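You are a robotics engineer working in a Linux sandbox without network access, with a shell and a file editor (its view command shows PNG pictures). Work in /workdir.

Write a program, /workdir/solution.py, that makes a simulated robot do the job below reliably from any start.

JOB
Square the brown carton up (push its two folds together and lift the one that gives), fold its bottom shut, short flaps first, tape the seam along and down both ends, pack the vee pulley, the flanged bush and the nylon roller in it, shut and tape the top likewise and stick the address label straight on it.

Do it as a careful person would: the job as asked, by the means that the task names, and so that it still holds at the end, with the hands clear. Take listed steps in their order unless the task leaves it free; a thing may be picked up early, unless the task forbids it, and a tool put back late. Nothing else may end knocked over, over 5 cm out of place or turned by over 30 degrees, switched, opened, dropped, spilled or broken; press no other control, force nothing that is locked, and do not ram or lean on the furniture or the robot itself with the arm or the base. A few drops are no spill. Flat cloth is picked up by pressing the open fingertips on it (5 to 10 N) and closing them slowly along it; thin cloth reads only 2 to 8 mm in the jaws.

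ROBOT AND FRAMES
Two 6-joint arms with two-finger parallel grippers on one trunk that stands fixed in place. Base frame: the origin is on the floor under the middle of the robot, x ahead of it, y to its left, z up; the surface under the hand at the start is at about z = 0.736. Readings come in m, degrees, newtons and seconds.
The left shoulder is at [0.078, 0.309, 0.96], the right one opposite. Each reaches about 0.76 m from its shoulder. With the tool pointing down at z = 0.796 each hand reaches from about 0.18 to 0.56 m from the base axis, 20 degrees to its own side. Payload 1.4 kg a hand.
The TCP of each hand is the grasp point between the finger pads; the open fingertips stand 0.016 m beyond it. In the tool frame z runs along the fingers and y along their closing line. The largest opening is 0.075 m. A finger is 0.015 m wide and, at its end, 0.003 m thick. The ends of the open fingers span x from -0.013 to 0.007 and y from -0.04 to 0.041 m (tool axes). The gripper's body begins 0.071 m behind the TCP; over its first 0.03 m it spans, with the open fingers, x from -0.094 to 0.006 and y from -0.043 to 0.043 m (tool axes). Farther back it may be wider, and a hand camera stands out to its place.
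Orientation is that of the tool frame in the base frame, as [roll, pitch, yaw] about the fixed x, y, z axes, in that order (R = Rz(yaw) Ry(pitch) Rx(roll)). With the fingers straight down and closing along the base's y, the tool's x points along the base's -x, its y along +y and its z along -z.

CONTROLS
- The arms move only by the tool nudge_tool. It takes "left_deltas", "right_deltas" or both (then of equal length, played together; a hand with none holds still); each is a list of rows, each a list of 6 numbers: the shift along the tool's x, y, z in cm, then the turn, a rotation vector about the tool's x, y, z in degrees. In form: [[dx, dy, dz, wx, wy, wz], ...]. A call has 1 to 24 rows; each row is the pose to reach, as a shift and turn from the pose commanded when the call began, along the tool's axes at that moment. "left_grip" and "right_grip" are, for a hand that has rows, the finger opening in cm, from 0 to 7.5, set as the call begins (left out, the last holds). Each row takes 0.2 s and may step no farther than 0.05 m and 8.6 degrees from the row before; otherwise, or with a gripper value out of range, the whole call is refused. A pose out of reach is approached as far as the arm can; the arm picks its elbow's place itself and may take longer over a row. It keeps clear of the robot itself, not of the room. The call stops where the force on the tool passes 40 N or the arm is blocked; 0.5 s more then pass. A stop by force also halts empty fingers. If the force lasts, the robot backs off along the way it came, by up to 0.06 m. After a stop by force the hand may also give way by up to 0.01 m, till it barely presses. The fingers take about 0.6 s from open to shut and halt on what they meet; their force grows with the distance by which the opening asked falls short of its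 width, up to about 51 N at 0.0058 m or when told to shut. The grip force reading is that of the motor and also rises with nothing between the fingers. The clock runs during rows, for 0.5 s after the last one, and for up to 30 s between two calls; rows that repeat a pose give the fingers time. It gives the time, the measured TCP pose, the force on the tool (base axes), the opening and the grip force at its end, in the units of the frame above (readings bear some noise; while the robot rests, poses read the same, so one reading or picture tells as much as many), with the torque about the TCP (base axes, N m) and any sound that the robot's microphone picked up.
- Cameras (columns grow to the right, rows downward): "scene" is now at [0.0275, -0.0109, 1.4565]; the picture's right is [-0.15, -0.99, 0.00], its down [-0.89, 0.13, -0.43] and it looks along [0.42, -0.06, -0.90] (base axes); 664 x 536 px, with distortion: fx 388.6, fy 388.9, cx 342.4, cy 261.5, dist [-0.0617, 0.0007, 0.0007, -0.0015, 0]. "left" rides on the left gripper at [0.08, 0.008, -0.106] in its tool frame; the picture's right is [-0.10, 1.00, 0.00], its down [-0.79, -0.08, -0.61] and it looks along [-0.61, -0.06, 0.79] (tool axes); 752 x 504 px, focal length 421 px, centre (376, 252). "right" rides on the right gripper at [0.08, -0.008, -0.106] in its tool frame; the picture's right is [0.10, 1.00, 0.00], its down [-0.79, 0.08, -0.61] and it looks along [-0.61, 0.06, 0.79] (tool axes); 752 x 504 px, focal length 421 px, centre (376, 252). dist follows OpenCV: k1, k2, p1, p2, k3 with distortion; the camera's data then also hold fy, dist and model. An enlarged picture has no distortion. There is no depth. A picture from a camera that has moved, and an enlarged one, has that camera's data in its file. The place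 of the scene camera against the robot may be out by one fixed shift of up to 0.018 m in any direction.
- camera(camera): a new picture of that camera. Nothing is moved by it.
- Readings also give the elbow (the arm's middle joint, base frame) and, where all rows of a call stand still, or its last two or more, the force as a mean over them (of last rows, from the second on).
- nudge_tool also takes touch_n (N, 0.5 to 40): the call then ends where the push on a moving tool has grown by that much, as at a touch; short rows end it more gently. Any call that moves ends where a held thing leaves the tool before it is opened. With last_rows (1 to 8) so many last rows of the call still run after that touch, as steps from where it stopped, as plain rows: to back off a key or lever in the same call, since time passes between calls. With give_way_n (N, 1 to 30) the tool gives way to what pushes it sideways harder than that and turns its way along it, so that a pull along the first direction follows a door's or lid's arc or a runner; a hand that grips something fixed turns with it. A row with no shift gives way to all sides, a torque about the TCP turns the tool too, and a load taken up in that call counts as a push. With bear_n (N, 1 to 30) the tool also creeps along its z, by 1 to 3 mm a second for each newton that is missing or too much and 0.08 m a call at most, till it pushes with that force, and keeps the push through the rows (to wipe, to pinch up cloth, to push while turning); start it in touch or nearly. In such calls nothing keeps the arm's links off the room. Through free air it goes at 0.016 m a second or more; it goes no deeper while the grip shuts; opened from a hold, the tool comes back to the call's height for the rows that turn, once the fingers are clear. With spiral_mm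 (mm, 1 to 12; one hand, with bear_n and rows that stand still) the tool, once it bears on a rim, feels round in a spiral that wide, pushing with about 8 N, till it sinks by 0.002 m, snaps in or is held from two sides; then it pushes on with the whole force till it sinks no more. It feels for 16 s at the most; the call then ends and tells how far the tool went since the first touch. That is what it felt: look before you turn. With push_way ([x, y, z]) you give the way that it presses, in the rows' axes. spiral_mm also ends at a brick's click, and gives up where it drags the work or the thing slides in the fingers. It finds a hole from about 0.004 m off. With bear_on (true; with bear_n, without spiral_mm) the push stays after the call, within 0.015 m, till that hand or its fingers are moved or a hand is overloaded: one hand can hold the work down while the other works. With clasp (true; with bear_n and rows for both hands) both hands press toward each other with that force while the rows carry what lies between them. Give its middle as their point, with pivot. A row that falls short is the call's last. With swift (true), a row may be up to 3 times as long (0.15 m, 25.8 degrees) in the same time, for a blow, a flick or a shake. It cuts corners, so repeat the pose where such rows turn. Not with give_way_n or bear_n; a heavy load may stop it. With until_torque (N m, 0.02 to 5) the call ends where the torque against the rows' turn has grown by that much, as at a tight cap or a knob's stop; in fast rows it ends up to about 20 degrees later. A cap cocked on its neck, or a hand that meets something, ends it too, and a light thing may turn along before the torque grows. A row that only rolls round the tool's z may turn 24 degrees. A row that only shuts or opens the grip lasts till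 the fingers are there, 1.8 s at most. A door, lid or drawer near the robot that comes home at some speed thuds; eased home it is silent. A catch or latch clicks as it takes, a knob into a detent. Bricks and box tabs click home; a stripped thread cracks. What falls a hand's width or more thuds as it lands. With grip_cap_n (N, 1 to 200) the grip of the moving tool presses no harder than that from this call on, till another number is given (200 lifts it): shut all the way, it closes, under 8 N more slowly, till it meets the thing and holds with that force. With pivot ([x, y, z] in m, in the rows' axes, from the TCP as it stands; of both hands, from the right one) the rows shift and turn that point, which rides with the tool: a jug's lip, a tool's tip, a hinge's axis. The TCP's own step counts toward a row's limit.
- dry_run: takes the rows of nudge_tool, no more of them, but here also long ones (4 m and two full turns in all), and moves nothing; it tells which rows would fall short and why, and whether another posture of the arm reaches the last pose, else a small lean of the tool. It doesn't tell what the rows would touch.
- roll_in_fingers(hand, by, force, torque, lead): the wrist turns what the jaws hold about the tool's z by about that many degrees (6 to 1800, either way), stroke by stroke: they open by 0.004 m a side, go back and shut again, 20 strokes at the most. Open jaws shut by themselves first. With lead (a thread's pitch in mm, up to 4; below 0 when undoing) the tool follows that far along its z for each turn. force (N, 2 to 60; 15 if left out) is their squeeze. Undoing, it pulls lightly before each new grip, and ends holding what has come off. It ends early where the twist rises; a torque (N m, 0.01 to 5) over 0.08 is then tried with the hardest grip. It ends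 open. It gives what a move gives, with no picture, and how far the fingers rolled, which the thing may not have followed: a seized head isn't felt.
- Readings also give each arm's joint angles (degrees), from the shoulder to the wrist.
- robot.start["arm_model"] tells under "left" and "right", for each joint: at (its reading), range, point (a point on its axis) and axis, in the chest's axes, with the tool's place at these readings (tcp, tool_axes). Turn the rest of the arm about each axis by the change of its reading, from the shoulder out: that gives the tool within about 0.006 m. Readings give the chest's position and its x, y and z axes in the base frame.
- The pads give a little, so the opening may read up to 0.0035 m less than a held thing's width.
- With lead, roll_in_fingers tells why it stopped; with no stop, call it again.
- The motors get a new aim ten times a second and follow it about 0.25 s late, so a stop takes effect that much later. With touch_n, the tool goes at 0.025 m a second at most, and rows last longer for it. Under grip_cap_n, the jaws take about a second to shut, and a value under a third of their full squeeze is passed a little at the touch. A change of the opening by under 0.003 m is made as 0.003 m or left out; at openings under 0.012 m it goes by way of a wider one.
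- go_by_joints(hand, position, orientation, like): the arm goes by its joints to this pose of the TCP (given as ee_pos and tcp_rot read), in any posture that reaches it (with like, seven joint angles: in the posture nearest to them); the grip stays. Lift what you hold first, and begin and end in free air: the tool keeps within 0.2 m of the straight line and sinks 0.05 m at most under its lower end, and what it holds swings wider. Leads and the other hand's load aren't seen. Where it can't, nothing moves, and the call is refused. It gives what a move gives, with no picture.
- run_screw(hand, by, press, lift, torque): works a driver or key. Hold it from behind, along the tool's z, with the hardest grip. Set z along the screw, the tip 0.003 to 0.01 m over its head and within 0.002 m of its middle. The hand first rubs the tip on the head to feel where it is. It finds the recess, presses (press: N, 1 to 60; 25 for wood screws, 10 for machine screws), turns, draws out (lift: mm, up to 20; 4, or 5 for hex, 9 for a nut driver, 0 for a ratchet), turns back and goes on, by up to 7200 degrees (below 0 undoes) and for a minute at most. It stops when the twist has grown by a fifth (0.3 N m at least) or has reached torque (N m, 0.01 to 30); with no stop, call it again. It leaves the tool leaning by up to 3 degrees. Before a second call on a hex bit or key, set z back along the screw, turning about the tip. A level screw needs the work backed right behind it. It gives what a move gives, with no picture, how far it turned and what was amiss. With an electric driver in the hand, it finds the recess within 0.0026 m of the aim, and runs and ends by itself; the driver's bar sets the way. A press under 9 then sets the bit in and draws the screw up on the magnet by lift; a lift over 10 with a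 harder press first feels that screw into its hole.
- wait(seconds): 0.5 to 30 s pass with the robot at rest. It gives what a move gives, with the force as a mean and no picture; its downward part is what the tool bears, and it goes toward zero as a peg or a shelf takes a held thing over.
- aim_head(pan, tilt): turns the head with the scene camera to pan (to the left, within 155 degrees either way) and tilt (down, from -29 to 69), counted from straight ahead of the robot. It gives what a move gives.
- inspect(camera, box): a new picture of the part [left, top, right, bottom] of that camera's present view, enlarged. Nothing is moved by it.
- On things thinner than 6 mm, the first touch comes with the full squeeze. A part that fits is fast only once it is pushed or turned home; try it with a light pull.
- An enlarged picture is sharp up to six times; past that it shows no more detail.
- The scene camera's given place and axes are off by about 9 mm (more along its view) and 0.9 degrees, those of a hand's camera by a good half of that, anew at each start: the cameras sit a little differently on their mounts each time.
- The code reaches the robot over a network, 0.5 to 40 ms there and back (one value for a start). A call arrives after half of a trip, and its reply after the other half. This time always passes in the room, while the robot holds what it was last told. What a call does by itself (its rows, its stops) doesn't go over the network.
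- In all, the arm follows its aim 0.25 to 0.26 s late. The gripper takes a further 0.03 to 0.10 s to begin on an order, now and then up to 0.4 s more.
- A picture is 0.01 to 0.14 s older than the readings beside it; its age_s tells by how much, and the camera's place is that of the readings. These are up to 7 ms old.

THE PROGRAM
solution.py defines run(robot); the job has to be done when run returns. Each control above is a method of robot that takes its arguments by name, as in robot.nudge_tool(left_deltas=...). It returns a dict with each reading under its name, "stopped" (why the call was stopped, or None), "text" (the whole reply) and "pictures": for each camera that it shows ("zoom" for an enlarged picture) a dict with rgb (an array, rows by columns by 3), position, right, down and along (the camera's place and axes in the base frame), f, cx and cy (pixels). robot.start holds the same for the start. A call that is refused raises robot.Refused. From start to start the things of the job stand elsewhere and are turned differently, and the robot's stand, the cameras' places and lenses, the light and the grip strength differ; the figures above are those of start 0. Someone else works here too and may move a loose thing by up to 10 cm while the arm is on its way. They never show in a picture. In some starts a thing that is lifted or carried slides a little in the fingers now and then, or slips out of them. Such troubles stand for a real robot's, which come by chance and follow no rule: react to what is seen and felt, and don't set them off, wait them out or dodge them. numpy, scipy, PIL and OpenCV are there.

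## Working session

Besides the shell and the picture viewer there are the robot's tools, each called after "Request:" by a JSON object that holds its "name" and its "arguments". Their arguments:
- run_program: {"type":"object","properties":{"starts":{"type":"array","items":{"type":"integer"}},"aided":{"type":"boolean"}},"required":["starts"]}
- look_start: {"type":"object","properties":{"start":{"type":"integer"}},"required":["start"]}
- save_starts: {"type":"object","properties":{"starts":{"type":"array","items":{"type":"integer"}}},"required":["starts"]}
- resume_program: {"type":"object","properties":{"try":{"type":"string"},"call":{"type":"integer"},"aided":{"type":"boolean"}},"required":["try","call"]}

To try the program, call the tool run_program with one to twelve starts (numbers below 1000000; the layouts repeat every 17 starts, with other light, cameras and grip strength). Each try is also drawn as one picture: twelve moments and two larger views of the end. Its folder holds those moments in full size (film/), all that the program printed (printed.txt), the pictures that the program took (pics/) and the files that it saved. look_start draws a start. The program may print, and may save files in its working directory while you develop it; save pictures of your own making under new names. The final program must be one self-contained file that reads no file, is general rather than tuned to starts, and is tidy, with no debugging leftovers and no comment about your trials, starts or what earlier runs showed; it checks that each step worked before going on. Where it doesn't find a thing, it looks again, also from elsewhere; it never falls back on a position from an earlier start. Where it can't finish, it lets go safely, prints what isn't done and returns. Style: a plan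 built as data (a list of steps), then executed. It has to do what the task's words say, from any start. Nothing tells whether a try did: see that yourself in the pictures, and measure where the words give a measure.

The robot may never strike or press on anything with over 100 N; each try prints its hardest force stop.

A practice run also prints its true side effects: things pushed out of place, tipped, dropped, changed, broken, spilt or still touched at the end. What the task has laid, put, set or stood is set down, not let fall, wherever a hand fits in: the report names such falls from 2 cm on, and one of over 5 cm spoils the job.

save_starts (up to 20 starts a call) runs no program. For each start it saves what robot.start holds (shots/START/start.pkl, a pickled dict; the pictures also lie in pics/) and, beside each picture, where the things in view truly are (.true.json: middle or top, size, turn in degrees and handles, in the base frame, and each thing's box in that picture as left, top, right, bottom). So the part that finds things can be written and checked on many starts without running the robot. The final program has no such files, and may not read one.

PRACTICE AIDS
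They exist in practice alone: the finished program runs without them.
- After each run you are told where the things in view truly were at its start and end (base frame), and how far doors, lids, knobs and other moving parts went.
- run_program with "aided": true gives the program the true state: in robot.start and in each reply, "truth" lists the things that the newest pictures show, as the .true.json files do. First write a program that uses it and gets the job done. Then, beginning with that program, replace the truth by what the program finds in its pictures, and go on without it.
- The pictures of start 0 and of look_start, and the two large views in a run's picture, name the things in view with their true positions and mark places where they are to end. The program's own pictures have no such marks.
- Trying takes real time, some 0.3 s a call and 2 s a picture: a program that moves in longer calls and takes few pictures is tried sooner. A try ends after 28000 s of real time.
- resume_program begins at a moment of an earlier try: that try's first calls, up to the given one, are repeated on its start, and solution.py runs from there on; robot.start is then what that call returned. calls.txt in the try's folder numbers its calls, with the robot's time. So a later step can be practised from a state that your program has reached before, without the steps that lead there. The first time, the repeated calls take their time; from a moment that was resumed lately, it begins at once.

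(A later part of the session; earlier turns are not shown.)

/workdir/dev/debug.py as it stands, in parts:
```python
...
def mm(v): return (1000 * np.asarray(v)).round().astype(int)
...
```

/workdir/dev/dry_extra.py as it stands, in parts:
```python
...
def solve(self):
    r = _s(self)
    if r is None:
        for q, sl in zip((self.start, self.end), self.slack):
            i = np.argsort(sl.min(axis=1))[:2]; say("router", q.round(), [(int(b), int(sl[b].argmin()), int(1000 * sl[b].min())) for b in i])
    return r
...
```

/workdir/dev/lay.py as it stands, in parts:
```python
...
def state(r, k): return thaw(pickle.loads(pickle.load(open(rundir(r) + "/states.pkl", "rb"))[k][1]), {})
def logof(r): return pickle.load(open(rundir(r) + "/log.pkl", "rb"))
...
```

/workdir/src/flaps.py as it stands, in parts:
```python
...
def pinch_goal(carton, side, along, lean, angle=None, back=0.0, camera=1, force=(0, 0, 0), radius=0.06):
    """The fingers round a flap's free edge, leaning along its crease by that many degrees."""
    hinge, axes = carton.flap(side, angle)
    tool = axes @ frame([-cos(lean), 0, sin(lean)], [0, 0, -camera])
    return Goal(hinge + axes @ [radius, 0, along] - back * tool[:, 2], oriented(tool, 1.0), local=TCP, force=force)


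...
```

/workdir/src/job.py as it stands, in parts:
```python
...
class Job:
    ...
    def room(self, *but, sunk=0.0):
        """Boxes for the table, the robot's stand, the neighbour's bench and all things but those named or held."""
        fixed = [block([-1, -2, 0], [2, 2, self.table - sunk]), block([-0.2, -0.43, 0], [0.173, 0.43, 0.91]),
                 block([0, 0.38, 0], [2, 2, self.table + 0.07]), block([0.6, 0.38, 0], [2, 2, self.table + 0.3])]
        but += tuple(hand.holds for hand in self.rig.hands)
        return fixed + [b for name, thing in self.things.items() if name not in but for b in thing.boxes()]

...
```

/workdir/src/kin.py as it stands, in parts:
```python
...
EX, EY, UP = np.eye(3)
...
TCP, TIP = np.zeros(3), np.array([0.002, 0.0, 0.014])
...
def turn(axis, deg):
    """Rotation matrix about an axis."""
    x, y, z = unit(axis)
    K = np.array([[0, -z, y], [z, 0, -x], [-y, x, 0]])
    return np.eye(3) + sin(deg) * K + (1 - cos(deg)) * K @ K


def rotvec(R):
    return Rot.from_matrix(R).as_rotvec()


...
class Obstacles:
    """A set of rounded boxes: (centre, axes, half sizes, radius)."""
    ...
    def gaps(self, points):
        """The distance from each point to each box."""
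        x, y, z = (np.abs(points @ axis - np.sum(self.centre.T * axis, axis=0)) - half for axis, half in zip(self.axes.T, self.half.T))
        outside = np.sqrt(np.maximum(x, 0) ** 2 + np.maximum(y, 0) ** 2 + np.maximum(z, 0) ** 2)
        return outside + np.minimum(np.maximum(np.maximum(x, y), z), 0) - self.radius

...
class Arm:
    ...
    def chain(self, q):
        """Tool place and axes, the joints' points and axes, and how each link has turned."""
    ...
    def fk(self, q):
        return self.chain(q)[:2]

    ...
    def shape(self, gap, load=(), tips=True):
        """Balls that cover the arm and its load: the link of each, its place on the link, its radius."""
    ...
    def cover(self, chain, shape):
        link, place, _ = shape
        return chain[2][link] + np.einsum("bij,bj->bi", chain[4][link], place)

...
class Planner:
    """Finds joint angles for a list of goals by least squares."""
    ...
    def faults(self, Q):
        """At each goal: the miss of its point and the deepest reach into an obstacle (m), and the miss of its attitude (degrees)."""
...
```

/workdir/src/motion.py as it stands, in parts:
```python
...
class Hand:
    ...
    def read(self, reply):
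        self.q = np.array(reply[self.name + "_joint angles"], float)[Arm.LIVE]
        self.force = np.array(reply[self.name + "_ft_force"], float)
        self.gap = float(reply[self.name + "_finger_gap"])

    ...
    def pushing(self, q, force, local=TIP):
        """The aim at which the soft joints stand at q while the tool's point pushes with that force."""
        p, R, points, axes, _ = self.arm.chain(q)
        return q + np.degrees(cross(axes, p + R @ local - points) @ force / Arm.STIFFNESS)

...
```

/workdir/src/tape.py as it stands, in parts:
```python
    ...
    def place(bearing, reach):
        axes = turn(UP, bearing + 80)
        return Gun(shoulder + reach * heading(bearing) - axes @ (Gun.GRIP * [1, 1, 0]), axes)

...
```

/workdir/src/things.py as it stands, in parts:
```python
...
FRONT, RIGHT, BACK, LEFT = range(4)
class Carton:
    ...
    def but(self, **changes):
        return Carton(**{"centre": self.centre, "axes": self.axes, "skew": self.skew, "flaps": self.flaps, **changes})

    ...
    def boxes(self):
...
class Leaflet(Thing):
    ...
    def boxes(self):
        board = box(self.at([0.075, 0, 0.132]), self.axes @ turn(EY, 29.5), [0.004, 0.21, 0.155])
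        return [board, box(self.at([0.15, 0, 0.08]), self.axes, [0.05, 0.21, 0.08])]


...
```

```bash
cd /workdir && sed -n '100,392p' src/kin.py
```

```text
        way = np.where(outside > 0, np.maximum(over, 0) / np.maximum(outside, 1e-9), np.eye(3)[over.argmax(axis=1)])
        return gaps.min(axis=1), np.einsum("pij,pj->pi", self.axes[near], way * np.sign(local))


def box(centre, axes, half, radius=0.0):
    return centre, axes, half, radius


def ball(centre, radius):
    return centre, np.eye(3), np.zeros(3), radius


def block(low, high):
    return box(np.add(low, high) / 2, np.eye(3), np.subtract(high, low) / 2)


def corners(centre, axes, half, radius=0.0):
    return centre + (CUBE * np.add(half, radius)) @ axes.T


def drum(foot, radius, height):
    """Points round both ends of an upright cylinder."""
    return foot + np.vstack([radius * RING, radius * RING + height * UP])


# ---------------------------------------------------------------- the arm


class Arm:
    """Kinematics and shape of one arm, from the model that the robot gives."""

    LIVE = [0, 1, 3, 4, 5, 6]
    STRETCHED = 20
    UPRIGHT = np.array([0.0, 0, 90, 90, 90, 0])
    LEVERS = np.array([1.0, 1, 0.9, 0.5, 0.5, 0.3])
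    FRICTION = np.array([0.2, 0.6, 0.4, 0.5, 0.45, 0.4])
    STIFFNESS = np.array([80.0, 80, 80, 10, 10, 10])

    def __init__(self, model, chest):
        self.at, self.range, point, axis = (np.array(model[key], float)[self.LIVE] for key in ("at", "range", "point", "axis"))
        self.range[2, 0] = self.STRETCHED
        tool = Rot.from_matrix(np.array(model["tool_axes"]).T).as_matrix()
        self._set(np.array(model["tcp"]) + chest, tool, point + chest, np.array([unit(a) for a in axis]))
        self._set(*self.chain(self.UPRIGHT)[:4])
        self.at = self.UPRIGHT

    def _set(self, tcp, tool, point, axis):
        self.tcp, self.tool, self.point, self.axis = tcp, tool, point, axis
        self.K = np.array([[[0, -z, y], [z, 0, -x], [-y, x, 0]] for x, y, z in axis])
        self.KK = self.K @ self.K

    def bent(self, offsets, tilts):
        """This arm with its joints' zeros and axes off by so many degrees."""
        arm = copy.copy(self)
        arm.at = self.at - offsets
        arm._set(self.tcp, self.tool, self.point, np.array([unit(a) for a in self.axis + np.radians(tilts)]))
        return arm

    def chain(self, q):
        """Tool place and axes, the joints' points and axes, and how each link has turned."""
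        a = np.radians(np.asarray(q) - self.at)[:, None, None]
        steps = np.eye(3) + np.sin(a) * self.K + (1 - np.cos(a)) * self.KK
        R, t = np.eye(3), np.zeros(3)
        points, axes, turns = np.empty((6, 3)), np.empty((6, 3)), np.empty((6, 3, 3))
        for i in range(6):
            points[i], axes[i] = R @ self.point[i] + t, R @ self.axis[i]
            turns[i] = R = R @ steps[i]
            t = points[i] - R @ self.point[i]
        return R @ self.tcp + t, R @ self.tool, points, axes, turns

    def fk(self, q):
        return self.chain(q)[:2]

    def jac(self, q):
        p, R, points, axes, _ = self.chain(q)
        return p, R, np.vstack([cross(axes, p - points).T, axes.T])

    def ik(self, p, R, q, margin=1.5):
        """Joint angles near q for a tool pose, and what they miss it by (m)."""
        lo, hi = self.range[:, 0] + margin, self.range[:, 1] - margin
        q = np.clip(q, lo, hi)
        for _ in range(40):
            p0, R0, J = self.jac(q)
            e = np.r_[p - p0, 0.1 * rotvec(R @ R0.T)]
            miss = np.linalg.norm(e)
            if miss < 1e-5:
                break
            J[3:] *= 0.1
            pull = J.T @ e
            J[:, ((q <= lo) & (pull < 0)) | ((q >= hi) & (pull > 0))] = 0
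            step = np.degrees(np.linalg.solve(J.T @ J + (1e-6 + 0.05 * miss ** 2) * np.eye(6), J.T @ e))
            new = np.clip(q + step * min(1, 20 / max(np.abs(step).max(), 1e-9)), lo, hi)
            if np.abs(new - q).max() < 1e-3:
                break
            q = new
        return q, miss

    def beside(self, q, shift):
        """Joint angles near q that shift the tool."""
        p, R = self.fk(q)
        return self.ik(p + shift, R, q)[0]

    def shape(self, gap, load=(), tips=True):
        """Balls that cover the arm and its load: the link of each, its place on the link, its radius."""
        finger = [(0.0, 0.002, 0.010, 0.005), (-0.004, 0.003, -0.006, 0.008)] if tips else []
        finger += [(-0.022, 0.002, -0.016, 0.009), (-0.004, 0.008, -0.028, 0.012), (-0.04, 0.006, -0.034, 0.012),
                   (-0.006, 0.023, -0.052, 0.013), (-0.04, 0.023, -0.052, 0.013), (-0.078, 0.006, -0.056, 0.013)]
        tool = [(x, s * (gap / 2 + y), z, r) for x, y, z, r in finger for s in (1, -1)]
        tool += [(x, y, -0.072, 0.016) for x in (-0.009, -0.044, -0.079) for y in (-0.03, 0, 0.03)]
        tool += [(-0.044, 0, z, 0.033) for z in (-0.105, -0.135, -0.166)]
        tool += [(0.088, 0, -0.114, 0.019), (0.055, 0, -0.117, 0.01), (0.02, 0, -0.12, 0.01)] + list(load)
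        balls = [(5, self.tcp + self.tool @ b[:3], b[3]) for b in tool]
        shoulder, elbow, wrist = self.point[1:4]
        balls += [(3, wrist + [x, 0, -0.074], 0.036) for x in (0.035, 0.07)] + [(3, wrist, 0.046)]
        balls += [(2, wrist - [x, 0, 0], r) for x, r in ((0.05, 0.036), (0.1, 0.036), (0.15, 0.042), (0.2, 0.055), (0.245, 0.07))]
        balls += [(1, shoulder + (elbow - shoulder) * t, r) for t, r in ((0.5, 0.05), (0.75, 0.055), (1.0, 0.065))]
        link, place, radius = (np.array(part) for part in zip(*balls))
        return link, place - self.point[link], radius

    def cover(self, chain, shape):
        link, place, _ = shape
        return chain[2][link] + np.einsum("bij,bj->bi", chain[4][link], place)

    def sweep(self, Q, shape):
        return np.array([self.cover(self.chain(q), shape) for q in Q])


class Router:
    """Finds a way through free air between two postures, on a road map of random postures."""

    def __init__(self, arm, shape, boxes, start, end, margin):
        self.arm, self.shape, self.obstacles = arm, shape, Obstacles(boxes)
        self.start, self.end, self.margin = start, end, margin
        self.anchors = arm.sweep([start, end], shape)
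        self.slack = self.obstacles.gaps(self.anchors) - shape[2][:, None] - 0.002

    def free(self, Q):
        """Which postures keep the margin; near the two ends, less of it is asked."""
        centres = self.arm.sweep(Q, self.shape)
        need = self.margin
        for anchor, slack in zip(self.anchors, self.slack):
            need = np.minimum(need, slack + 0.2 * np.linalg.norm(centres - anchor, axis=2, keepdims=True))
        return (self.obstacles.gaps(centres) - self.shape[2][:, None] >= need).all(axis=(1, 2))

    def postures(self, random, count):
        lo, hi = (self.arm.range + Planner.JOINT_ROOM[:, None] * [1, -1]).T
        near = []
        for q in (self.start, self.end):
            p, R = self.arm.fk(q)
            near += [self.arm.ik(p + far * way, R, q, 6)[0] for far in (0.05, 0.12) for way in (UP, -R[:, 2])]
        line = self.start + random.random((count, 1)) * (self.end - self.start)
        line += random.random((count, 1)) ** 2 * (Arm.UPRIGHT - line) * [0, 1, 0.7, 0.3, 0.5, 0]
        Q = np.vstack([near, np.clip(line + random.normal(size=(count, 6)) * 25 * random.random((count, 1)), lo, hi)])
        return np.vstack([self.start, self.end, Q[self.free(Q)]])

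    def joined(self, a, b):
        return self.free(np.linspace(a, b, 3 + int(np.linalg.norm((a - b) * Arm.LEVERS) / 2.5))[1:-1]).all()

    def solve(self):
        if self.joined(self.start, self.end):
            return [self.end]
        Q = self.postures(np.random.default_rng(0), 120)
        cost, checked = np.linalg.norm((Q[:, None] - Q) * Arm.LEVERS, axis=2) + 3, set()
        for _ in range(400):
            before, path = dijkstra(cost, indices=1, return_predecessors=True)[1], [0]
            if before[0] < 0:
                break
            while path[-1] != 1:
                path.append(before[path[-1]])
            for a, b in zip(path, path[1:]):
                if (a, b) not in checked and not self.joined(Q[a], Q[b]):
                    cost[a, b] = cost[b, a] = np.inf
                    break
                checked.add((a, b))
            else:
                return list(Q[path[1:]])
        return None


class Goal:
    """A wish for one moment of a motion.

    The tool's point `local` is to lie at `point`. Each entry of `along` and
    `across` is (tool vector, room vector, weight in mm a degree): the two are
    to be parallel, or square to each other. The point pushes with `force`.
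    """

    def __init__(self, point, along=(), across=(), local=TIP, weight=3.0, force=(0, 0, 0)):
        self.point, self.along, self.across = point, list(along), list(across)
        self.local, self.weight, self.force = np.asarray(local, float), weight, np.asarray(force, float)


def oriented(R, weight):
    """Entries of Goal.along that ask for the tool axes R."""
    return [(axis, R @ axis, weight * 0.7) for axis in np.eye(3)]


class Planner:
    """Finds joint angles for a list of goals by least squares."""

    MARGIN = 0.008
    JOINT_ROOM = np.array([6, 6, 8, 7, 9, 5])

    def __init__(self, arm, shape, goals, boxes, smooth=0.03, margin=MARGIN):
        self.arm, self.shape, self.goals, self.smooth, self.margin = arm, shape, goals, smooth, margin
        self.obstacles = Obstacles(boxes)

    def terms(self, q, goal):
        """Misses (mm) at one goal, and how they change with each joint (per degree)."""
        chain = p, R, points, axes, _ = self.arm.chain(q)
        mm, at = np.radians(1000), p + R @ goal.local
        misses, rows = [1000 * goal.weight * (at - goal.point)], [mm * goal.weight * cross(axes, at - points).T]
        for own, way, weight in goal.along:
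            misses.append(np.degrees(weight) * (R @ own - way))
            rows.append(weight * cross(axes, R @ own).T)
        for own, way, weight in goal.across:
            misses.append([np.degrees(weight) * (R @ own) @ way])
            rows.append([weight * cross(axes, R @ own) @ way])
        centres = self.arm.cover(chain, self.shape)
        dist, away = self.obstacles.distance(centres)
        depth = self.shape[2] + self.margin - dist
        hit = depth > 0
        if hit.any():
            moves = np.einsum("bji,bi->bj", cross(axes, centres[hit, None] - points), away[hit])
            misses.append(1500 * depth[hit])
            rows.append(-1.5 * mm * moves * (np.arange(6) <= self.shape[0][hit, None]))
        beyond = q - np.clip(q, self.arm.range[:, 0] + self.JOINT_ROOM, self.arm.range[:, 1] - self.JOINT_ROOM)
        return np.concatenate(misses + [4 * beyond]), np.vstack(rows + [4 * np.diag(beyond != 0)])

    def system(self, Q, which):
        n = len(Q)
        D = np.kron(np.diff(np.eye(n), axis=0), np.eye(6)) * self.smooth
        H = D.T @ D
        g = H @ Q.ravel()
        cost = g @ Q.ravel()
        for i, k in enumerate(which):
            r, J = self.terms(Q[i], self.goals[k])
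            H[6 * i:6 * i + 6, 6 * i:6 * i + 6] += J.T @ J
            g[6 * i:6 * i + 6] += J.T @ r
            cost += r @ r
        return cost, H, g

    def refine(self, Q, which=None, rounds=60):
        which = range(len(Q)) if which is None else which
        Q, damping = np.array(Q, float), 0.3
        cost, H, g = self.system(Q, which)
        for _ in range(rounds):
            step = np.linalg.solve(H + damping * np.eye(len(g)), -g).reshape(Q.shape)
            trial = np.clip(Q + step, self.arm.range[:, 0] + 2, self.arm.range[:, 1] - 2)
            got = self.system(trial, which)
            if got[0] < cost:
                done = cost - got[0] < 1e-4 * cost + 1e-3 and damping < 0.01
                Q, (cost, H, g), damping = trial, got, damping / 4
                if done:
                    break
            else:
                damping = damping * 6 + 1e-4
                if damping > 1e4:
                    break
        return Q, cost

    def solve(self, seed=None):
        """Best joint angles for all goals, from the seed or else from several postures that face the middle goal."""
        n = len(self.goals)
        if seed is None:
            first = n // 2
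            facing = azimuth(self.goals[first].point - self.arm.point[0]) * self.arm.axis[0][2]
            seeds = [[facing, 20, 110, 10, 90, roll] for roll in (0, 80, -80)]
        else:
            first, seeds = 0, [seed]
        tried, best = [], None
        for q in seeds:
            Q = np.zeros((n, 6))
            Q[first] = self.refine([q], [first])[0][0]
            if any(np.abs(Q[first] - other).max() < 5 for other in tried):
                continue
            tried.append(Q[first].copy())
            for k in list(range(first + 1, n)) + list(range(first - 1, -1, -1)):
                Q[k] = self.refine([Q[k - 1 if k > first else k + 1]], [k], 15)[0][0]
            got = self.refine(Q)
            if best is None or got[1] < best[1]:
                best = got
        return best

    def faults(self, Q):
        """At each goal: the miss of its point and the deepest reach into an obstacle (m), and the miss of its attitude (degrees)."""
        faults = []
        for q, goal in zip(Q, self.goals):
            chain = p, R, *_ = self.arm.chain(q)
            depth = (self.shape[2] - self.obstacles.distance(self.arm.cover(chain, self.shape))[0]).max()
            askew = np.degrees(np.arccos(min([1] + [R @ own @ way for own, way, _ in goal.along])))
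            faults.append([np.linalg.norm(p + R @ goal.local - goal.point), depth, askew])
        return np.transpose(faults)
```

```bash
cd /workdir && cat > dev/t_crease.py <<'EOF'
exec(open("/workdir/dev/lay.py").read())
job = state("78_15", 19); rig = job.rig; left = rig.left
plan_note = lambda *a: None
def test(x, y, az, lean=72):
    carton = job.carton = job.carton.but(centre=[x, y, job.carton.centre[2]], axes=turn(UP, az))
    for side in (FRONT, BACK):
        sign, start = 1 if side == BACK else -1, 0
        def at(angle, press=0.0, back=0.0):
            return pinch_goal(carton, side, -0.091 * sign, lean * sign, angle, back, sign, -press * UP, 0.044 + back)
        goals = [at(start, back=0.04), at(start), at(start, 4), at(15, 5), at(32, 6), at(50, 7), at(65, 8), at(77, 8), at(65, 3), at(45), at(45, back=0.04)]
        sh = left.arm.shape(0.02, [], False); P = Planner(left.arm, sh, goals, job.room("carton")); Q = P.solve()[0]
        print(x, y, az, "side", side)
        for q, g in list(zip(Q, goals))[:8]:
            R = left.arm.fk(q)[1]; W = np.column_stack([w for _, w, _ in g.along]); e = np.degrees(rotvec(W.T @ R))
            out = []
            for qq in (q, left.pushing(q, g.force, g.local)):
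                C = left.arm.cover(left.arm.chain(qq), sh); G = P.obstacles.gaps(C) - sh[2][:, None]; b, o = np.unravel_index(G.argmin(), G.shape)
                b1 = G[:, 1].argmin(); out.append(f"b{b} o{o} {1000*G.min():.0f} body b{b1} {1000*G[b1,1]:.0f} {C[b1].round(3)}")
            print(q.round(), e.round(), *out, sep=" | ")
test(0.383, -0.106, -39)
test(0.397, -0.116, -46)
EOF
python3 dev/t_crease.py; python3 - <<'EOF'
exec(open("/workdir/dev/lay.py").read())
job = state("78_15", 19); left=job.rig.left
for k,_,kw,x in logof("78_15"):
    if k in (471,499,528):
        left.read(x); sh=left.arm.shape(0.02,[],False); C=left.arm.cover(left.arm.chain(left.q),sh); G=Obstacles(job.room("carton")).gaps(C)-sh[2][:,None]; b=G[:,1].argmin(); print(left.q, b, C[b], sh[2][b], G[b,1])
EOF
```

```text
0.383 -0.106 -39 side 0
[ 68.   2. 151. -58.  94.  -6.] | [ 22. -11.  16.] | b24 o1 3 body b24 3 [0.195 0.033 0.878] | b24 o1 3 body b24 3 [0.195 0.033 0.878]
[ 69.  19. 143. -64. 105.   1.] | [13. -7. 10.] | b24 o1 5 body b24 5 [ 0.197 -0.002  0.831] | b24 o1 5 body b24 5 [ 0.197 -0.002  0.831]
[ 69.  19. 143. -64. 105.   1.] | [13. -7. 10.] | b24 o1 5 body b24 5 [ 0.197 -0.002  0.831] | b24 o1 -4 body b24 -4 [0.188 0.02  0.814]
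[ 62.  20. 146. -68.  94.  13.] | [14. -3. 11.] | b24 o1 4 body b24 4 [0.196 0.    0.828] | b24 o1 -9 body b24 -9 [0.183 0.027 0.806]
[ 55.  24. 148. -76.  80.  27.] | [16.  2. 12.] | b24 o1 4 body b24 4 [0.196 0.004 0.825] | b24 o1 -14 body b24 -14 [0.178 0.033 0.8  ]
[ 47.  31. 146. -81.  65.  42.] | [15. 11. 12.] | b24 o1 3 body b24 3 [0.195 0.012 0.829] | b24 o1 -16 body b24 -16 [0.176 0.036 0.805]
[ 42.  37. 141. -81.  54.  58.] | [ 9. 20.  9.] | b24 o1 3 body b24 3 [0.195 0.021 0.84 ] | b24 o1 -15 body b24 -15 [0.177 0.039 0.819]
[ 40.  42. 138. -81.  48.  71.] | [ 1. 25.  5.] | b24 o1 2 body b24 2 [0.194 0.025 0.854] | b24 o1 -10 body b24 -10 [0.182 0.036 0.835]
0.383 -0.106 -39 side 2
[ 47. -13. 155. -36.  96.   6.] | [ 0. -0.  0.] | b24 o1 30 body b24 30 [0.222 0.123 0.897] | b24 o1 30 body b24 30 [0.222 0.123 0.897]
[ 46.   8. 152. -55.  96.   6.] | [-0.  0. -0.] | b29 o1 56 body b29 56 [0.196 0.155 1.009] | b29 o1 56 body b29 56 [0.196 0.155 1.009]
[ 46.   8. 152. -55.  96.   6.] | [-0. -0.  0.] | b29 o1 56 body b29 56 [0.196 0.155 1.009] | b24 o1 44 body b24 44 [0.236 0.116 0.83 ]
[ 53.  10. 151. -56. 107.  -6.] | [-0. -0.  0.] | b29 o1 49 body b29 49 [0.181 0.133 1.005] | b23 o1 38 body b23 38 [0.218 0.083 0.964]
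[ 61.  16. 149. -61. 119. -21.] | [ 0.  0. -0.] | b23 o1 28 body b23 28 [0.199 0.048 0.965] | b23 o1 9 body b23 9 [0.195 0.056 0.946]
[ 66.  22. 145. -60. 127. -34.] | [ 3.  2. -1.] | b23 o1 7 body b23 7 [0.184 0.022 0.949] | b23 o1 -14 body b23 -14 [0.18  0.032 0.928]
[ 67.  22. 140. -47. 127. -40.] | [13.  5. -3.] | b23 o1 6 body b23 6 [0.182 0.007 0.948] | b23 o1 -18 body b23 -18 [0.177 0.019 0.925]
[ 67.  22. 137. -39. 126. -45.] | [22.  4. -6.] | b23 o1 5 body b23 5 [0.183 0.    0.946] | b23 o1 -18 body b23 -18 [0.179 0.012 0.924]
0.397 -0.116 -46 side 0
[ 65.  -0. 148. -48.  94.  -1.] | [13. -5. 10.] | b24 o1 5 body b24 5 [0.197 0.038 0.887] | b24 o1 5 body b24 5 [0.197 0.038 0.887]
[ 66.  17. 140. -54. 104.   6.] | [ 4. -2.  3.] | b24 o1 7 body b24 7 [ 0.199 -0.001  0.841] | b24 o1 7 body b24 7 [ 0.199 -0.001  0.841]
[ 66.  17. 140. -54. 104.   6.] | [ 4. -2.  3.] | b24 o1 7 body b24 7 [ 0.199 -0.001  0.841] | b24 o1 -3 body b24 -3 [0.189 0.02  0.824]
[ 60.  17. 143. -58.  93.  18.] | [ 5. -1.  4.] | b24 o1 7 body b24 7 [ 0.199 -0.     0.84 ] | b24 o1 -8 body b24 -8 [0.184 0.026 0.818]
[ 53.  21. 144. -66.  81.  32.] | [6. 1. 4.] | b24 o1 6 body b24 6 [0.198 0.001 0.839] | b24 o1 -12 body b24 -12 [0.18  0.028 0.815]
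[ 46.  30. 144. -77.  69.  48.] | [6. 4. 4.] | b24 o1 6 body b24 6 [0.198 0.004 0.84 ] | b24 o1 -13 body b24 -13 [0.179 0.027 0.814]
[ 42.  37. 142. -81.  61.  63.] | [2. 8. 3.] | b24 o1 6 body b24 6 [0.198 0.008 0.848] | b24 o1 -12 body b24 -12 [0.18  0.026 0.823]
[ 40.  40. 140. -81.  57.  74.] | [-4. 11.  2.] | b24 o1 6 body b24 6 [0.198 0.009 0.859] | b24 o1 -8 body b24 -8 [0.184 0.022 0.836]
0.397 -0.116 -46 side 2
[ 38.  -7. 150. -38.  82.   2.] | [-0. -0. -0.] | b24 o1 73 body b24 73 [0.265 0.131 0.897] | b24 o1 73 body b24 73 [0.265 0.131 0.897]
[ 40.  13. 146. -54.  83.   2.] | [0. 0. 0.] | b29 o1 69 body b29 69 [0.232 0.155 1.009] | b29 o1 69 body b29 69 [0.232 0.155 1.009]
[ 40.  13. 146. -54.  83.   2.] | [-0. -0.  0.] | b29 o1 69 body b29 69 [0.232 0.155 1.009] | b24 o0 59 body b29 62 [0.229 0.156 1.002]
[ 47.  14. 147. -56.  94. -10.] | [-0. -0.  0.] | b29 o1 55 body b29 55 [0.212 0.136 1.004] | b29 o1 47 body b29 47 [0.209 0.139 0.996]
[ 54.  18. 147. -62. 105. -25.] | [ 0. -0.  0.] | b29 o1 32 body b29 32 [0.192 0.117 0.986] | b29 o1 23 body b29 23 [0.189 0.121 0.977]
[ 60.  25. 145. -68. 115. -40.] | [ 2.  1. -0.] | b29 o1 8 body b29 8 [0.176 0.097 0.964] | b29 o1 -2 body b29 -2 [0.173 0.102 0.954]
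[ 63.  27. 142. -61. 120. -50.] | [ 9.  4. -2.] | b29 o1 7 body b29 7 [0.173 0.08  0.963] | b23 o1 -7 body b23 -7 [0.199 0.03  0.91 ]
[ 62.  27. 141. -57. 117. -57.] | [17.  1. -4.] | b23 o1 6 body b23 6 [0.206 0.019 0.931] | b23 o1 -7 body b23 -7 [0.199 0.032 0.906]
[ 50.   27.3 146.4 -79.1  72.1  34.9] 24 [0.2   0.006 0.828] 0.019 0.008209597063454328
[ 50.3  22.2 145.4 -67.3  77.4  35.8] 24 [0.198 0.008 0.839] 0.019 0.005832351170928802
[ 52.4  20.6 144.4 -64.2  81.4  32. ] 24 [0.199 0.003 0.84 ] 0.019 0.007437602017100715
```

```bash
cd /workdir && cat > dev/t_crease.py <<'EOF'
exec(open("/workdir/dev/lay.py").read())
job = state("78_15", 19); rig = job.rig; left = rig.left
plan_note = lambda *a: None
def test(x, y, az, leans=(72, 64, 56)):
    carton = job.carton = job.carton.but(centre=[x, y, job.carton.centre[2]], axes=turn(UP, az))
    for side in (FRONT, BACK):
      for lean in leans:
        sign, start = 1 if side == BACK else -1, 0
        def at(angle, press=0.0, back=0.0):
            return pinch_goal(carton, side, -0.091 * sign, lean * sign, angle, back, sign, -press * UP, 0.044 + back)
        goals = [at(start, back=0.04), at(start), at(start, 4), at(15, 5), at(32, 6), at(50, 7), at(65, 8), at(77, 8), at(65, 3), at(45), at(45, back=0.04)]
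        sh = left.arm.shape(0.02, [], False); P = Planner(left.arm, sh, goals, job.room("carton"), margin=0.02); Q = P.solve()[0]
        G = [(P.obstacles.gaps(left.arm.cover(left.arm.chain(left.pushing(q, g.force, g.local)), sh)) - sh[2][:, None])[:, 1].min() for q, g in zip(Q, goals)]
        cam = [(Obstacles(carton.boxes()[::3]).gaps(left.arm.cover(left.arm.chain(q), sh)) - sh[2][:, None])[12:].min() for q in Q]
        print(x, y, az, "side", side, "lean", lean, P.faults(Q)[2].round(), "aim-body", mm(min(G)), "walls", mm(min(cam)))
for a in sys.argv[1:]: test(*map(float, a.split(",")))
EOF
python3 dev/t_crease.py 0.383,-0.106,-39 0.397,-0.116,-46 0.41,-0.125,-46 0.42,-0.1,-43 0.438,-0.078,-40 0.42,-0.07,-32
```

```text
0.383 -0.106 -39.0 side 0 lean 72 [32. 22. 22. 23. 25. 24. 27. 31. 27. 24. 28.] aim-body -5 walls -5
0.383 -0.106 -39.0 side 0 lean 64 [34. 24. 24. 24. 23. 21. 23. 24. 23. 21. 21.] aim-body -3 walls -8
0.383 -0.106 -39.0 side 0 lean 56 [ 1. 26. 26. 23. 19. 18. 17. 17. 17. 18. 10.] aim-body 1 walls -11
0.383 -0.106 -39.0 side 2 lean 72 [ 0.  0.  0.  0.  0.  8. 18. 27. 18.  5.  6.] aim-body -6 walls 40
0.383 -0.106 -39.0 side 2 lean 64 [ 0.  0.  0.  0.  0.  4. 15. 26. 15.  1. 10.] aim-body -5 walls 32
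0.383 -0.106 -39.0 side 2 lean 56 [ 0.  0.  0.  0.  0.  0. 13. 24. 13.  0. 10.] aim-body -4 walls 24
0.397 -0.116 -46.0 side 0 lean 72 [20. 10. 10. 12. 13. 12. 14. 17. 14. 12. 12.] aim-body -2 walls -7
0.397 -0.116 -46.0 side 0 lean 64 [10. 12. 12. 12. 10.  9.  9. 10.  9.  9.  7.] aim-body 0 walls -9
0.397 -0.116 -46.0 side 0 lean 56 [ 1. 13. 13. 11.  7.  5.  4.  3.  4.  5.  1.] aim-body 2 walls -11
0.397 -0.116 -46.0 side 2 lean 72 [ 0.  0.  0.  0.  0.  5. 13. 22. 13.  3.  0.] aim-body 0 walls 38
0.397 -0.116 -46.0 side 2 lean 64 [ 0.  0.  0.  0.  0.  0. 11. 21. 11.  0.  0.] aim-body -2 walls 28
0.397 -0.116 -46.0 side 2 lean 56 [ 0.  0.  0.  0.  0.  0.  9. 20.  9.  0.  0.] aim-body -1 walls 20
0.41 -0.125 -46.0 side 0 lean 72 [15.  5.  5.  6.  7.  7.  8. 10.  8.  7.  7.] aim-body -2 walls -6
0.41 -0.125 -46.0 side 0 lean 64 [10.  7.  7.  6.  5.  3.  3.  4.  3.  3.  2.] aim-body 1 walls -8
0.41 -0.125 -46.0 side 0 lean 56 [1. 8. 8. 5. 2. 0. 0. 0. 0. 0. 0.] aim-body 3 walls -11
0.41 -0.125 -46.0 side 2 lean 72 [ 0.  0.  0.  0.  0.  4. 13. 20. 13.  2.  0.] aim-body 4 walls 28
0.41 -0.125 -46.0 side 2 lean 64 [ 0.  0.  0.  0.  0.  0.  9. 18.  9.  0.  0.] aim-body 4 walls 23
0.41 -0.125 -46.0 side 2 lean 56 [ 0.  0.  0.  0.  0.  0.  6. 17.  6.  0.  0.] aim-body 4 walls 16
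0.42 -0.1 -43.0 side 0 lean 72 [14.  3.  3.  4.  4.  5.  7.  9.  7.  5.  6.] aim-body -2 walls -3
0.42 -0.1 -43.0 side 0 lean 64 [10.  5.  5.  4.  3.  2.  1.  5.  1.  2.  1.] aim-body 0 walls -6
0.42 -0.1 -43.0 side 0 lean 56 [1. 6. 6. 3. 0. 0. 0. 1. 0. 0. 0.] aim-body 3 walls -10
0.42 -0.1 -43.0 side 2 lean 72 [ 0.  0.  0.  0.  0.  4. 12. 19. 12.  2.  0.] aim-body 5 walls 26
0.42 -0.1 -43.0 side 2 lean 64 [ 0.  0.  0.  0.  0.  0.  9. 17.  9.  0.  0.] aim-body 5 walls 18
0.42 -0.1 -43.0 side 2 lean 56 [ 0.  0.  0.  0.  0.  0.  5. 14.  5.  0.  0.] aim-body 6 walls 12
0.438 -0.078 -40.0 side 0 lean 72 [10.  0.  0.  0.  0.  0.  3.  8.  3.  0.  1.] aim-body 3 walls 5
0.438 -0.078 -40.0 side 0 lean 64 [9. 0. 0. 0. 0. 0. 0. 5. 0. 0. 0.] aim-body 7 walls -6
0.438 -0.078 -40.0 side 0 lean 56 [0. 0. 0. 0. 0. 0. 0. 1. 0. 0. 0.] aim-body 10 walls -10
0.438 -0.078 -40.0 side 2 lean 72 [ 0.  0.  0.  0.  0.  4. 12. 19. 12.  1.  0.] aim-body 5 walls 26
0.438 -0.078 -40.0 side 2 lean 64 [ 0.  0.  0.  0.  0.  0.  8. 16.  8.  0.  0.] aim-body 5 walls 14
0.438 -0.078 -40.0 side 2 lean 56 [ 0.  0.  0.  0.  0.  0.  4. 13.  4.  0.  0.] aim-body 5 walls 6
0.42 -0.07 -32.0 side 0 lean 72 [22.  9.  9. 11. 13. 13. 17. 19. 17. 13. 21.] aim-body -6 walls -8
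0.42 -0.07 -32.0 side 0 lean 64 [26. 13. 13. 13. 12. 10. 11. 13. 11. 11. 15.] aim-body -4 walls -11
0.42 -0.07 -32.0 side 0 lean 56 [ 1. 15. 15. 13.  9.  7.  6.  7.  6.  8.  9.] aim-body -1 walls -13
0.42 -0.07 -32.0 side 2 lean 72 [ 0.  0.  0.  0.  0.  4. 14. 22. 14.  2.  0.] aim-body -1 walls 33
0.42 -0.07 -32.0 side 2 lean 64 [ 0.  0.  0.  0.  0.  0. 11. 20. 11.  0.  4.] aim-body 1 walls 22
0.42 -0.07 -32.0 side 2 lean 56 [ 0.  0.  0.  0.  0.  0.  8. 17.  8.  0.  8.] aim-body 4 walls 11
```

```bash
cd /workdir && cat >> dev/t_crease.py <<'EOF'
EOF
python3 - <<'EOF'
exec(open("/workdir/dev/lay.py").read())
job = state("78_15", 19); left=job.rig.left; c = job.carton
for k,_,kw,x in logof("78_15"):
    if k in (463,464,465):
        left.read(x); sh=left.arm.shape(left.gap,[],True); C=left.arm.cover(left.arm.chain(left.q),sh); G=Obstacles(c.boxes()).gaps(C)-sh[2][:,None]
        print(k, left.q, left.gap, mm(c.axes.T @ (left.place(TCP) - c.rim)), (c.axes.T @ left.arm.fk(left.q)[1]).T.round(2).tolist())
        for b in np.argsort(G.min(axis=1))[:4]: print("   ", b, G[b].argmin(), mm(G[b].min()), mm(c.axes.T @ (C[b] - c.rim)))
        print("   camera", mm(c.axes.T @ (C[28] - c.rim)))
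EOF
python3 dev/tile.py 78_15 3 0.7 462 473 501
```

```text
463 [ 67.7   1.7 151.2 -57.3  94.2  -6. ] 0.0502 [-124  -76   97] [[-0.08, 0.24, -0.97], [0.41, 0.89, 0.19], [0.91, -0.38, -0.17]]
    0 1 27 [-104  -55  100]
    1 1 33 [-126 -104   90]
    2 1 36 [-117  -49  107]
    3 1 42 [-140  -99   96]
   camera [-234  -11   30]
464 [ 68.7  18.9 143.7 -63.9 104.6   0.9] 0.0502 [-86 -76  45] [[-0.18, 0.16, -0.97], [0.25, 0.96, 0.11], [0.95, -0.22, -0.21]]
    5 1 14 [-105 -102   66]
    3 1 16 [ -98 -102   47]
    4 1 17 [-91 -49  72]
    0 1 18 [-70 -52  45]
   camera [-211  -36  -17]
465 [ 68.7  19.2 143.6 -63.8 105.    1.2] 0.0026 [-86 -75  43] [[-0.19, 0.15, -0.97], [0.24, 0.96, 0.11], [0.95, -0.22, -0.22]]
    5 1 -10 [-98 -78  67]
    3 1 -8 [-92 -78  47]
    4 1 -6 [-97 -71  68]
    0 1 -4 [-76 -74  41]
   camera [-211  -37  -18]
/workdir/runs/078_start15 3 (1392, 375)
```

View /workdir/my/a.png

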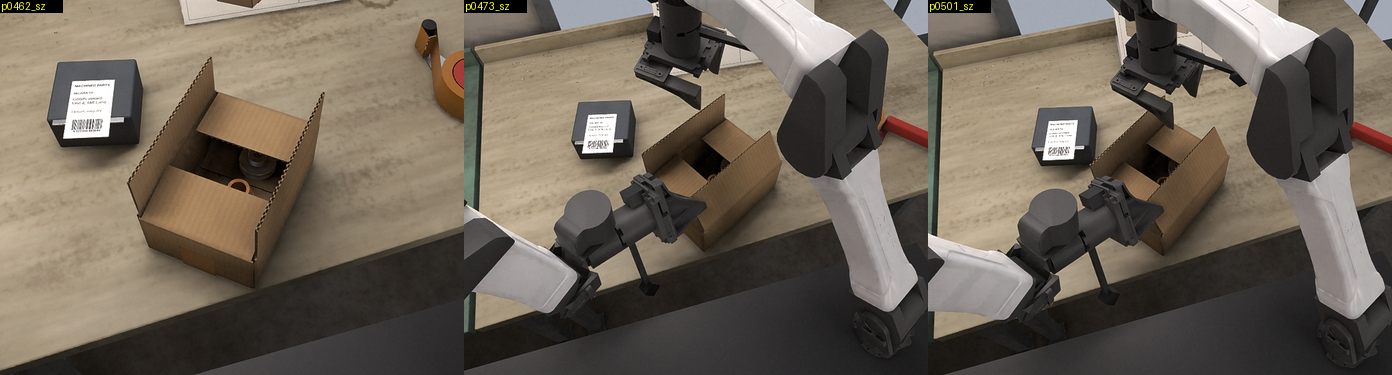

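```bash
cd /workdir && sed -i 's/leans=(72, 64, 56)/leans=(72, 80)/; s/axes=turn(UP, az))/axes=turn(UP, az), skew=90)/' dev/t_crease.py && python3 dev/t_crease.py 0.397,-0.116,-46 0.397,-0.116,-55 0.397,-0.116,-62 0.41,-0.125,-52 0.42,-0.14,-48 0.42,-0.1,-43 0.42,-0.1,-50 0.438,-0.078,-40 0.438,-0.078,-47 0.47,-0.044,-35
```

```text
0.397 -0.116 -46.0 side 0 lean 72 [21. 11. 11. 13. 14. 13. 16. 18. 16. 14. 14.] aim-body -3 walls -6
0.397 -0.116 -46.0 side 0 lean 80 [19. 10. 10. 12. 14. 18. 22. 25. 22. 17. 18.] aim-body -3 walls -3
0.397 -0.116 -46.0 side 2 lean 72 [ 0.  0.  0.  0.  0.  5. 13. 21. 13.  2.  0.] aim-body 1 walls 31
0.397 -0.116 -46.0 side 2 lean 80 [ 0.  0.  0.  0.  3. 10. 16. 22. 16.  8.  0.] aim-body 3 walls 35
0.397 -0.116 -55.0 side 0 lean 72 [12.  3.  3.  4.  4.  5.  6.  8.  6.  4.  1.] aim-body 0 walls 2
0.397 -0.116 -55.0 side 0 lean 80 [10.  1.  1.  4.  6.  9. 12. 14. 12.  8.  5.] aim-body -1 walls 5
0.397 -0.116 -55.0 side 2 lean 72 [ 0.  0.  0.  0.  0.  4. 13. 20. 13.  1.  0.] aim-body 5 walls 25
0.397 -0.116 -55.0 side 2 lean 80 [ 0.  0.  0.  0.  0.  8. 15. 21. 15.  6.  0.] aim-body 5 walls 37
0.397 -0.116 -62.0 side 0 lean 72 [3. 0. 0. 0. 0. 0. 0. 4. 0. 0. 0.] aim-body 10 walls 10
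0.397 -0.116 -62.0 side 0 lean 80 [1. 0. 0. 0. 0. 2. 5. 8. 5. 1. 0.] aim-body 1 walls 20
0.397 -0.116 -62.0 side 2 lean 72 [ 0.  0.  0.  0.  0.  2. 11. 19. 11.  0.  0.] aim-body 5 walls 27
0.397 -0.116 -62.0 side 2 lean 80 [ 0.  0.  0.  0.  0.  5. 12. 18. 12.  2.  0.] aim-body 7 walls 40
0.41 -0.125 -52.0 side 0 lean 72 [10.  1.  1.  1.  2.  2.  3.  6.  3.  2.  0.] aim-body 0 walls 7
0.41 -0.125 -52.0 side 0 lean 80 [ 8.  0.  0.  1.  4.  6. 10. 12. 10.  6.  4.] aim-body -1 walls 10
0.41 -0.125 -52.0 side 2 lean 72 [ 0.  0.  0.  0.  0.  3. 12. 19. 12.  1.  0.] aim-body 4 walls 24
0.41 -0.125 -52.0 side 2 lean 80 [ 0.  0.  0.  0.  0.  7. 14. 21. 14.  5.  0.] aim-body 5 walls 36
0.42 -0.14 -48.0 side 0 lean 72 [11.  0.  0.  1.  1.  2.  2.  6.  2.  1.  0.] aim-body 0 walls 8
0.42 -0.14 -48.0 side 0 lean 80 [ 8.  0.  0.  0.  3.  6.  8. 11.  8.  5.  5.] aim-body -2 walls 11
0.42 -0.14 -48.0 side 2 lean 72 [ 0.  0.  0.  0.  0.  3. 11. 19. 11.  1.  0.] aim-body 3 walls 23
0.42 -0.14 -48.0 side 2 lean 80 [ 0.  0.  0.  0.  0.  7. 14. 20. 14.  5.  0.] aim-body 4 walls 35
0.42 -0.1 -43.0 side 0 lean 72 [16.  4.  4.  5.  6.  6.  8. 11.  8.  6.  8.] aim-body -2 walls 0
0.42 -0.1 -43.0 side 0 lean 80 [13.  2.  2.  4.  7. 11. 15. 17. 15. 10. 11.] aim-body -4 walls 3
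0.42 -0.1 -43.0 side 2 lean 72 [ 0.  0.  0.  0.  0.  4. 12. 19. 12.  2.  0.] aim-body 4 walls 22
0.42 -0.1 -43.0 side 2 lean 80 [ 0.  0.  0.  0.  2.  9. 16. 21. 16.  7.  0.] aim-body 5 walls 33
0.42 -0.1 -50.0 side 0 lean 72 [9. 0. 0. 0. 0. 0. 2. 7. 2. 0. 0.] aim-body 1 walls 10
0.42 -0.1 -50.0 side 0 lean 80 [ 6.  0.  0.  0.  2.  5.  8. 11.  8.  4.  2.] aim-body -1 walls 16
0.42 -0.1 -50.0 side 2 lean 72 [ 0.  0.  0.  0.  0.  3. 12. 19. 12.  1.  0.] aim-body 5 walls 24
0.42 -0.1 -50.0 side 2 lean 80 [ 0.  0.  0.  0.  0.  7. 14. 20. 14.  5.  0.] aim-body 5 walls 36
0.438 -0.078 -40.0 side 0 lean 72 [11.  0.  0.  0.  0.  0.  4.  9.  4.  0.  2.] aim-body 0 walls 11
0.438 -0.078 -40.0 side 0 lean 80 [ 8.  0.  0.  0.  3.  7. 10. 12. 10.  6.  6.] aim-body -2 walls 17
0.438 -0.078 -40.0 side 2 lean 72 [ 0.  0.  0.  0.  0.  4. 11. 18. 11.  1.  0.] aim-body 5 walls 21
0.438 -0.078 -40.0 side 2 lean 80 [ 0.  0.  0.  0.  1.  8. 15. 20. 15.  6.  0.] aim-body 5 walls 32
0.438 -0.078 -47.0 side 0 lean 72 [4. 0. 0. 0. 0. 0. 3. 7. 3. 0. 0.] aim-body 12 walls 10
0.438 -0.078 -47.0 side 0 lean 80 [ 2.  0.  0.  0.  2.  4.  7. 11.  7.  3.  0.] aim-body 5 walls 23
0.438 -0.078 -47.0 side 2 lean 72 [ 0.  0.  0.  0.  0.  2. 11. 18. 11.  0.  0.] aim-body 6 walls 23
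0.438 -0.078 -47.0 side 2 lean 80 [ 0.  0.  0.  0.  0.  6. 13. 19. 13.  4.  0.] aim-body 6 walls 35
0.47 -0.044 -35.0 side 0 lean 72 [1. 0. 0. 0. 0. 0. 4. 9. 4. 0. 0.] aim-body 20 walls 11
0.47 -0.044 -35.0 side 0 lean 80 [ 0.  0.  0.  0.  1.  4.  8. 12.  8.  3.  0.] aim-body 10 walls 25
0.47 -0.044 -35.0 side 2 lean 72 [ 0.  0.  0.  0.  0.  1.  9. 16.  9.  0.  0.] aim-body 7 walls 17
0.47 -0.044 -35.0 side 2 lean 80 [ 0.  0.  0.  0.  0.  6. 13. 18. 13.  4.  0.] aim-body 7 walls 30
```

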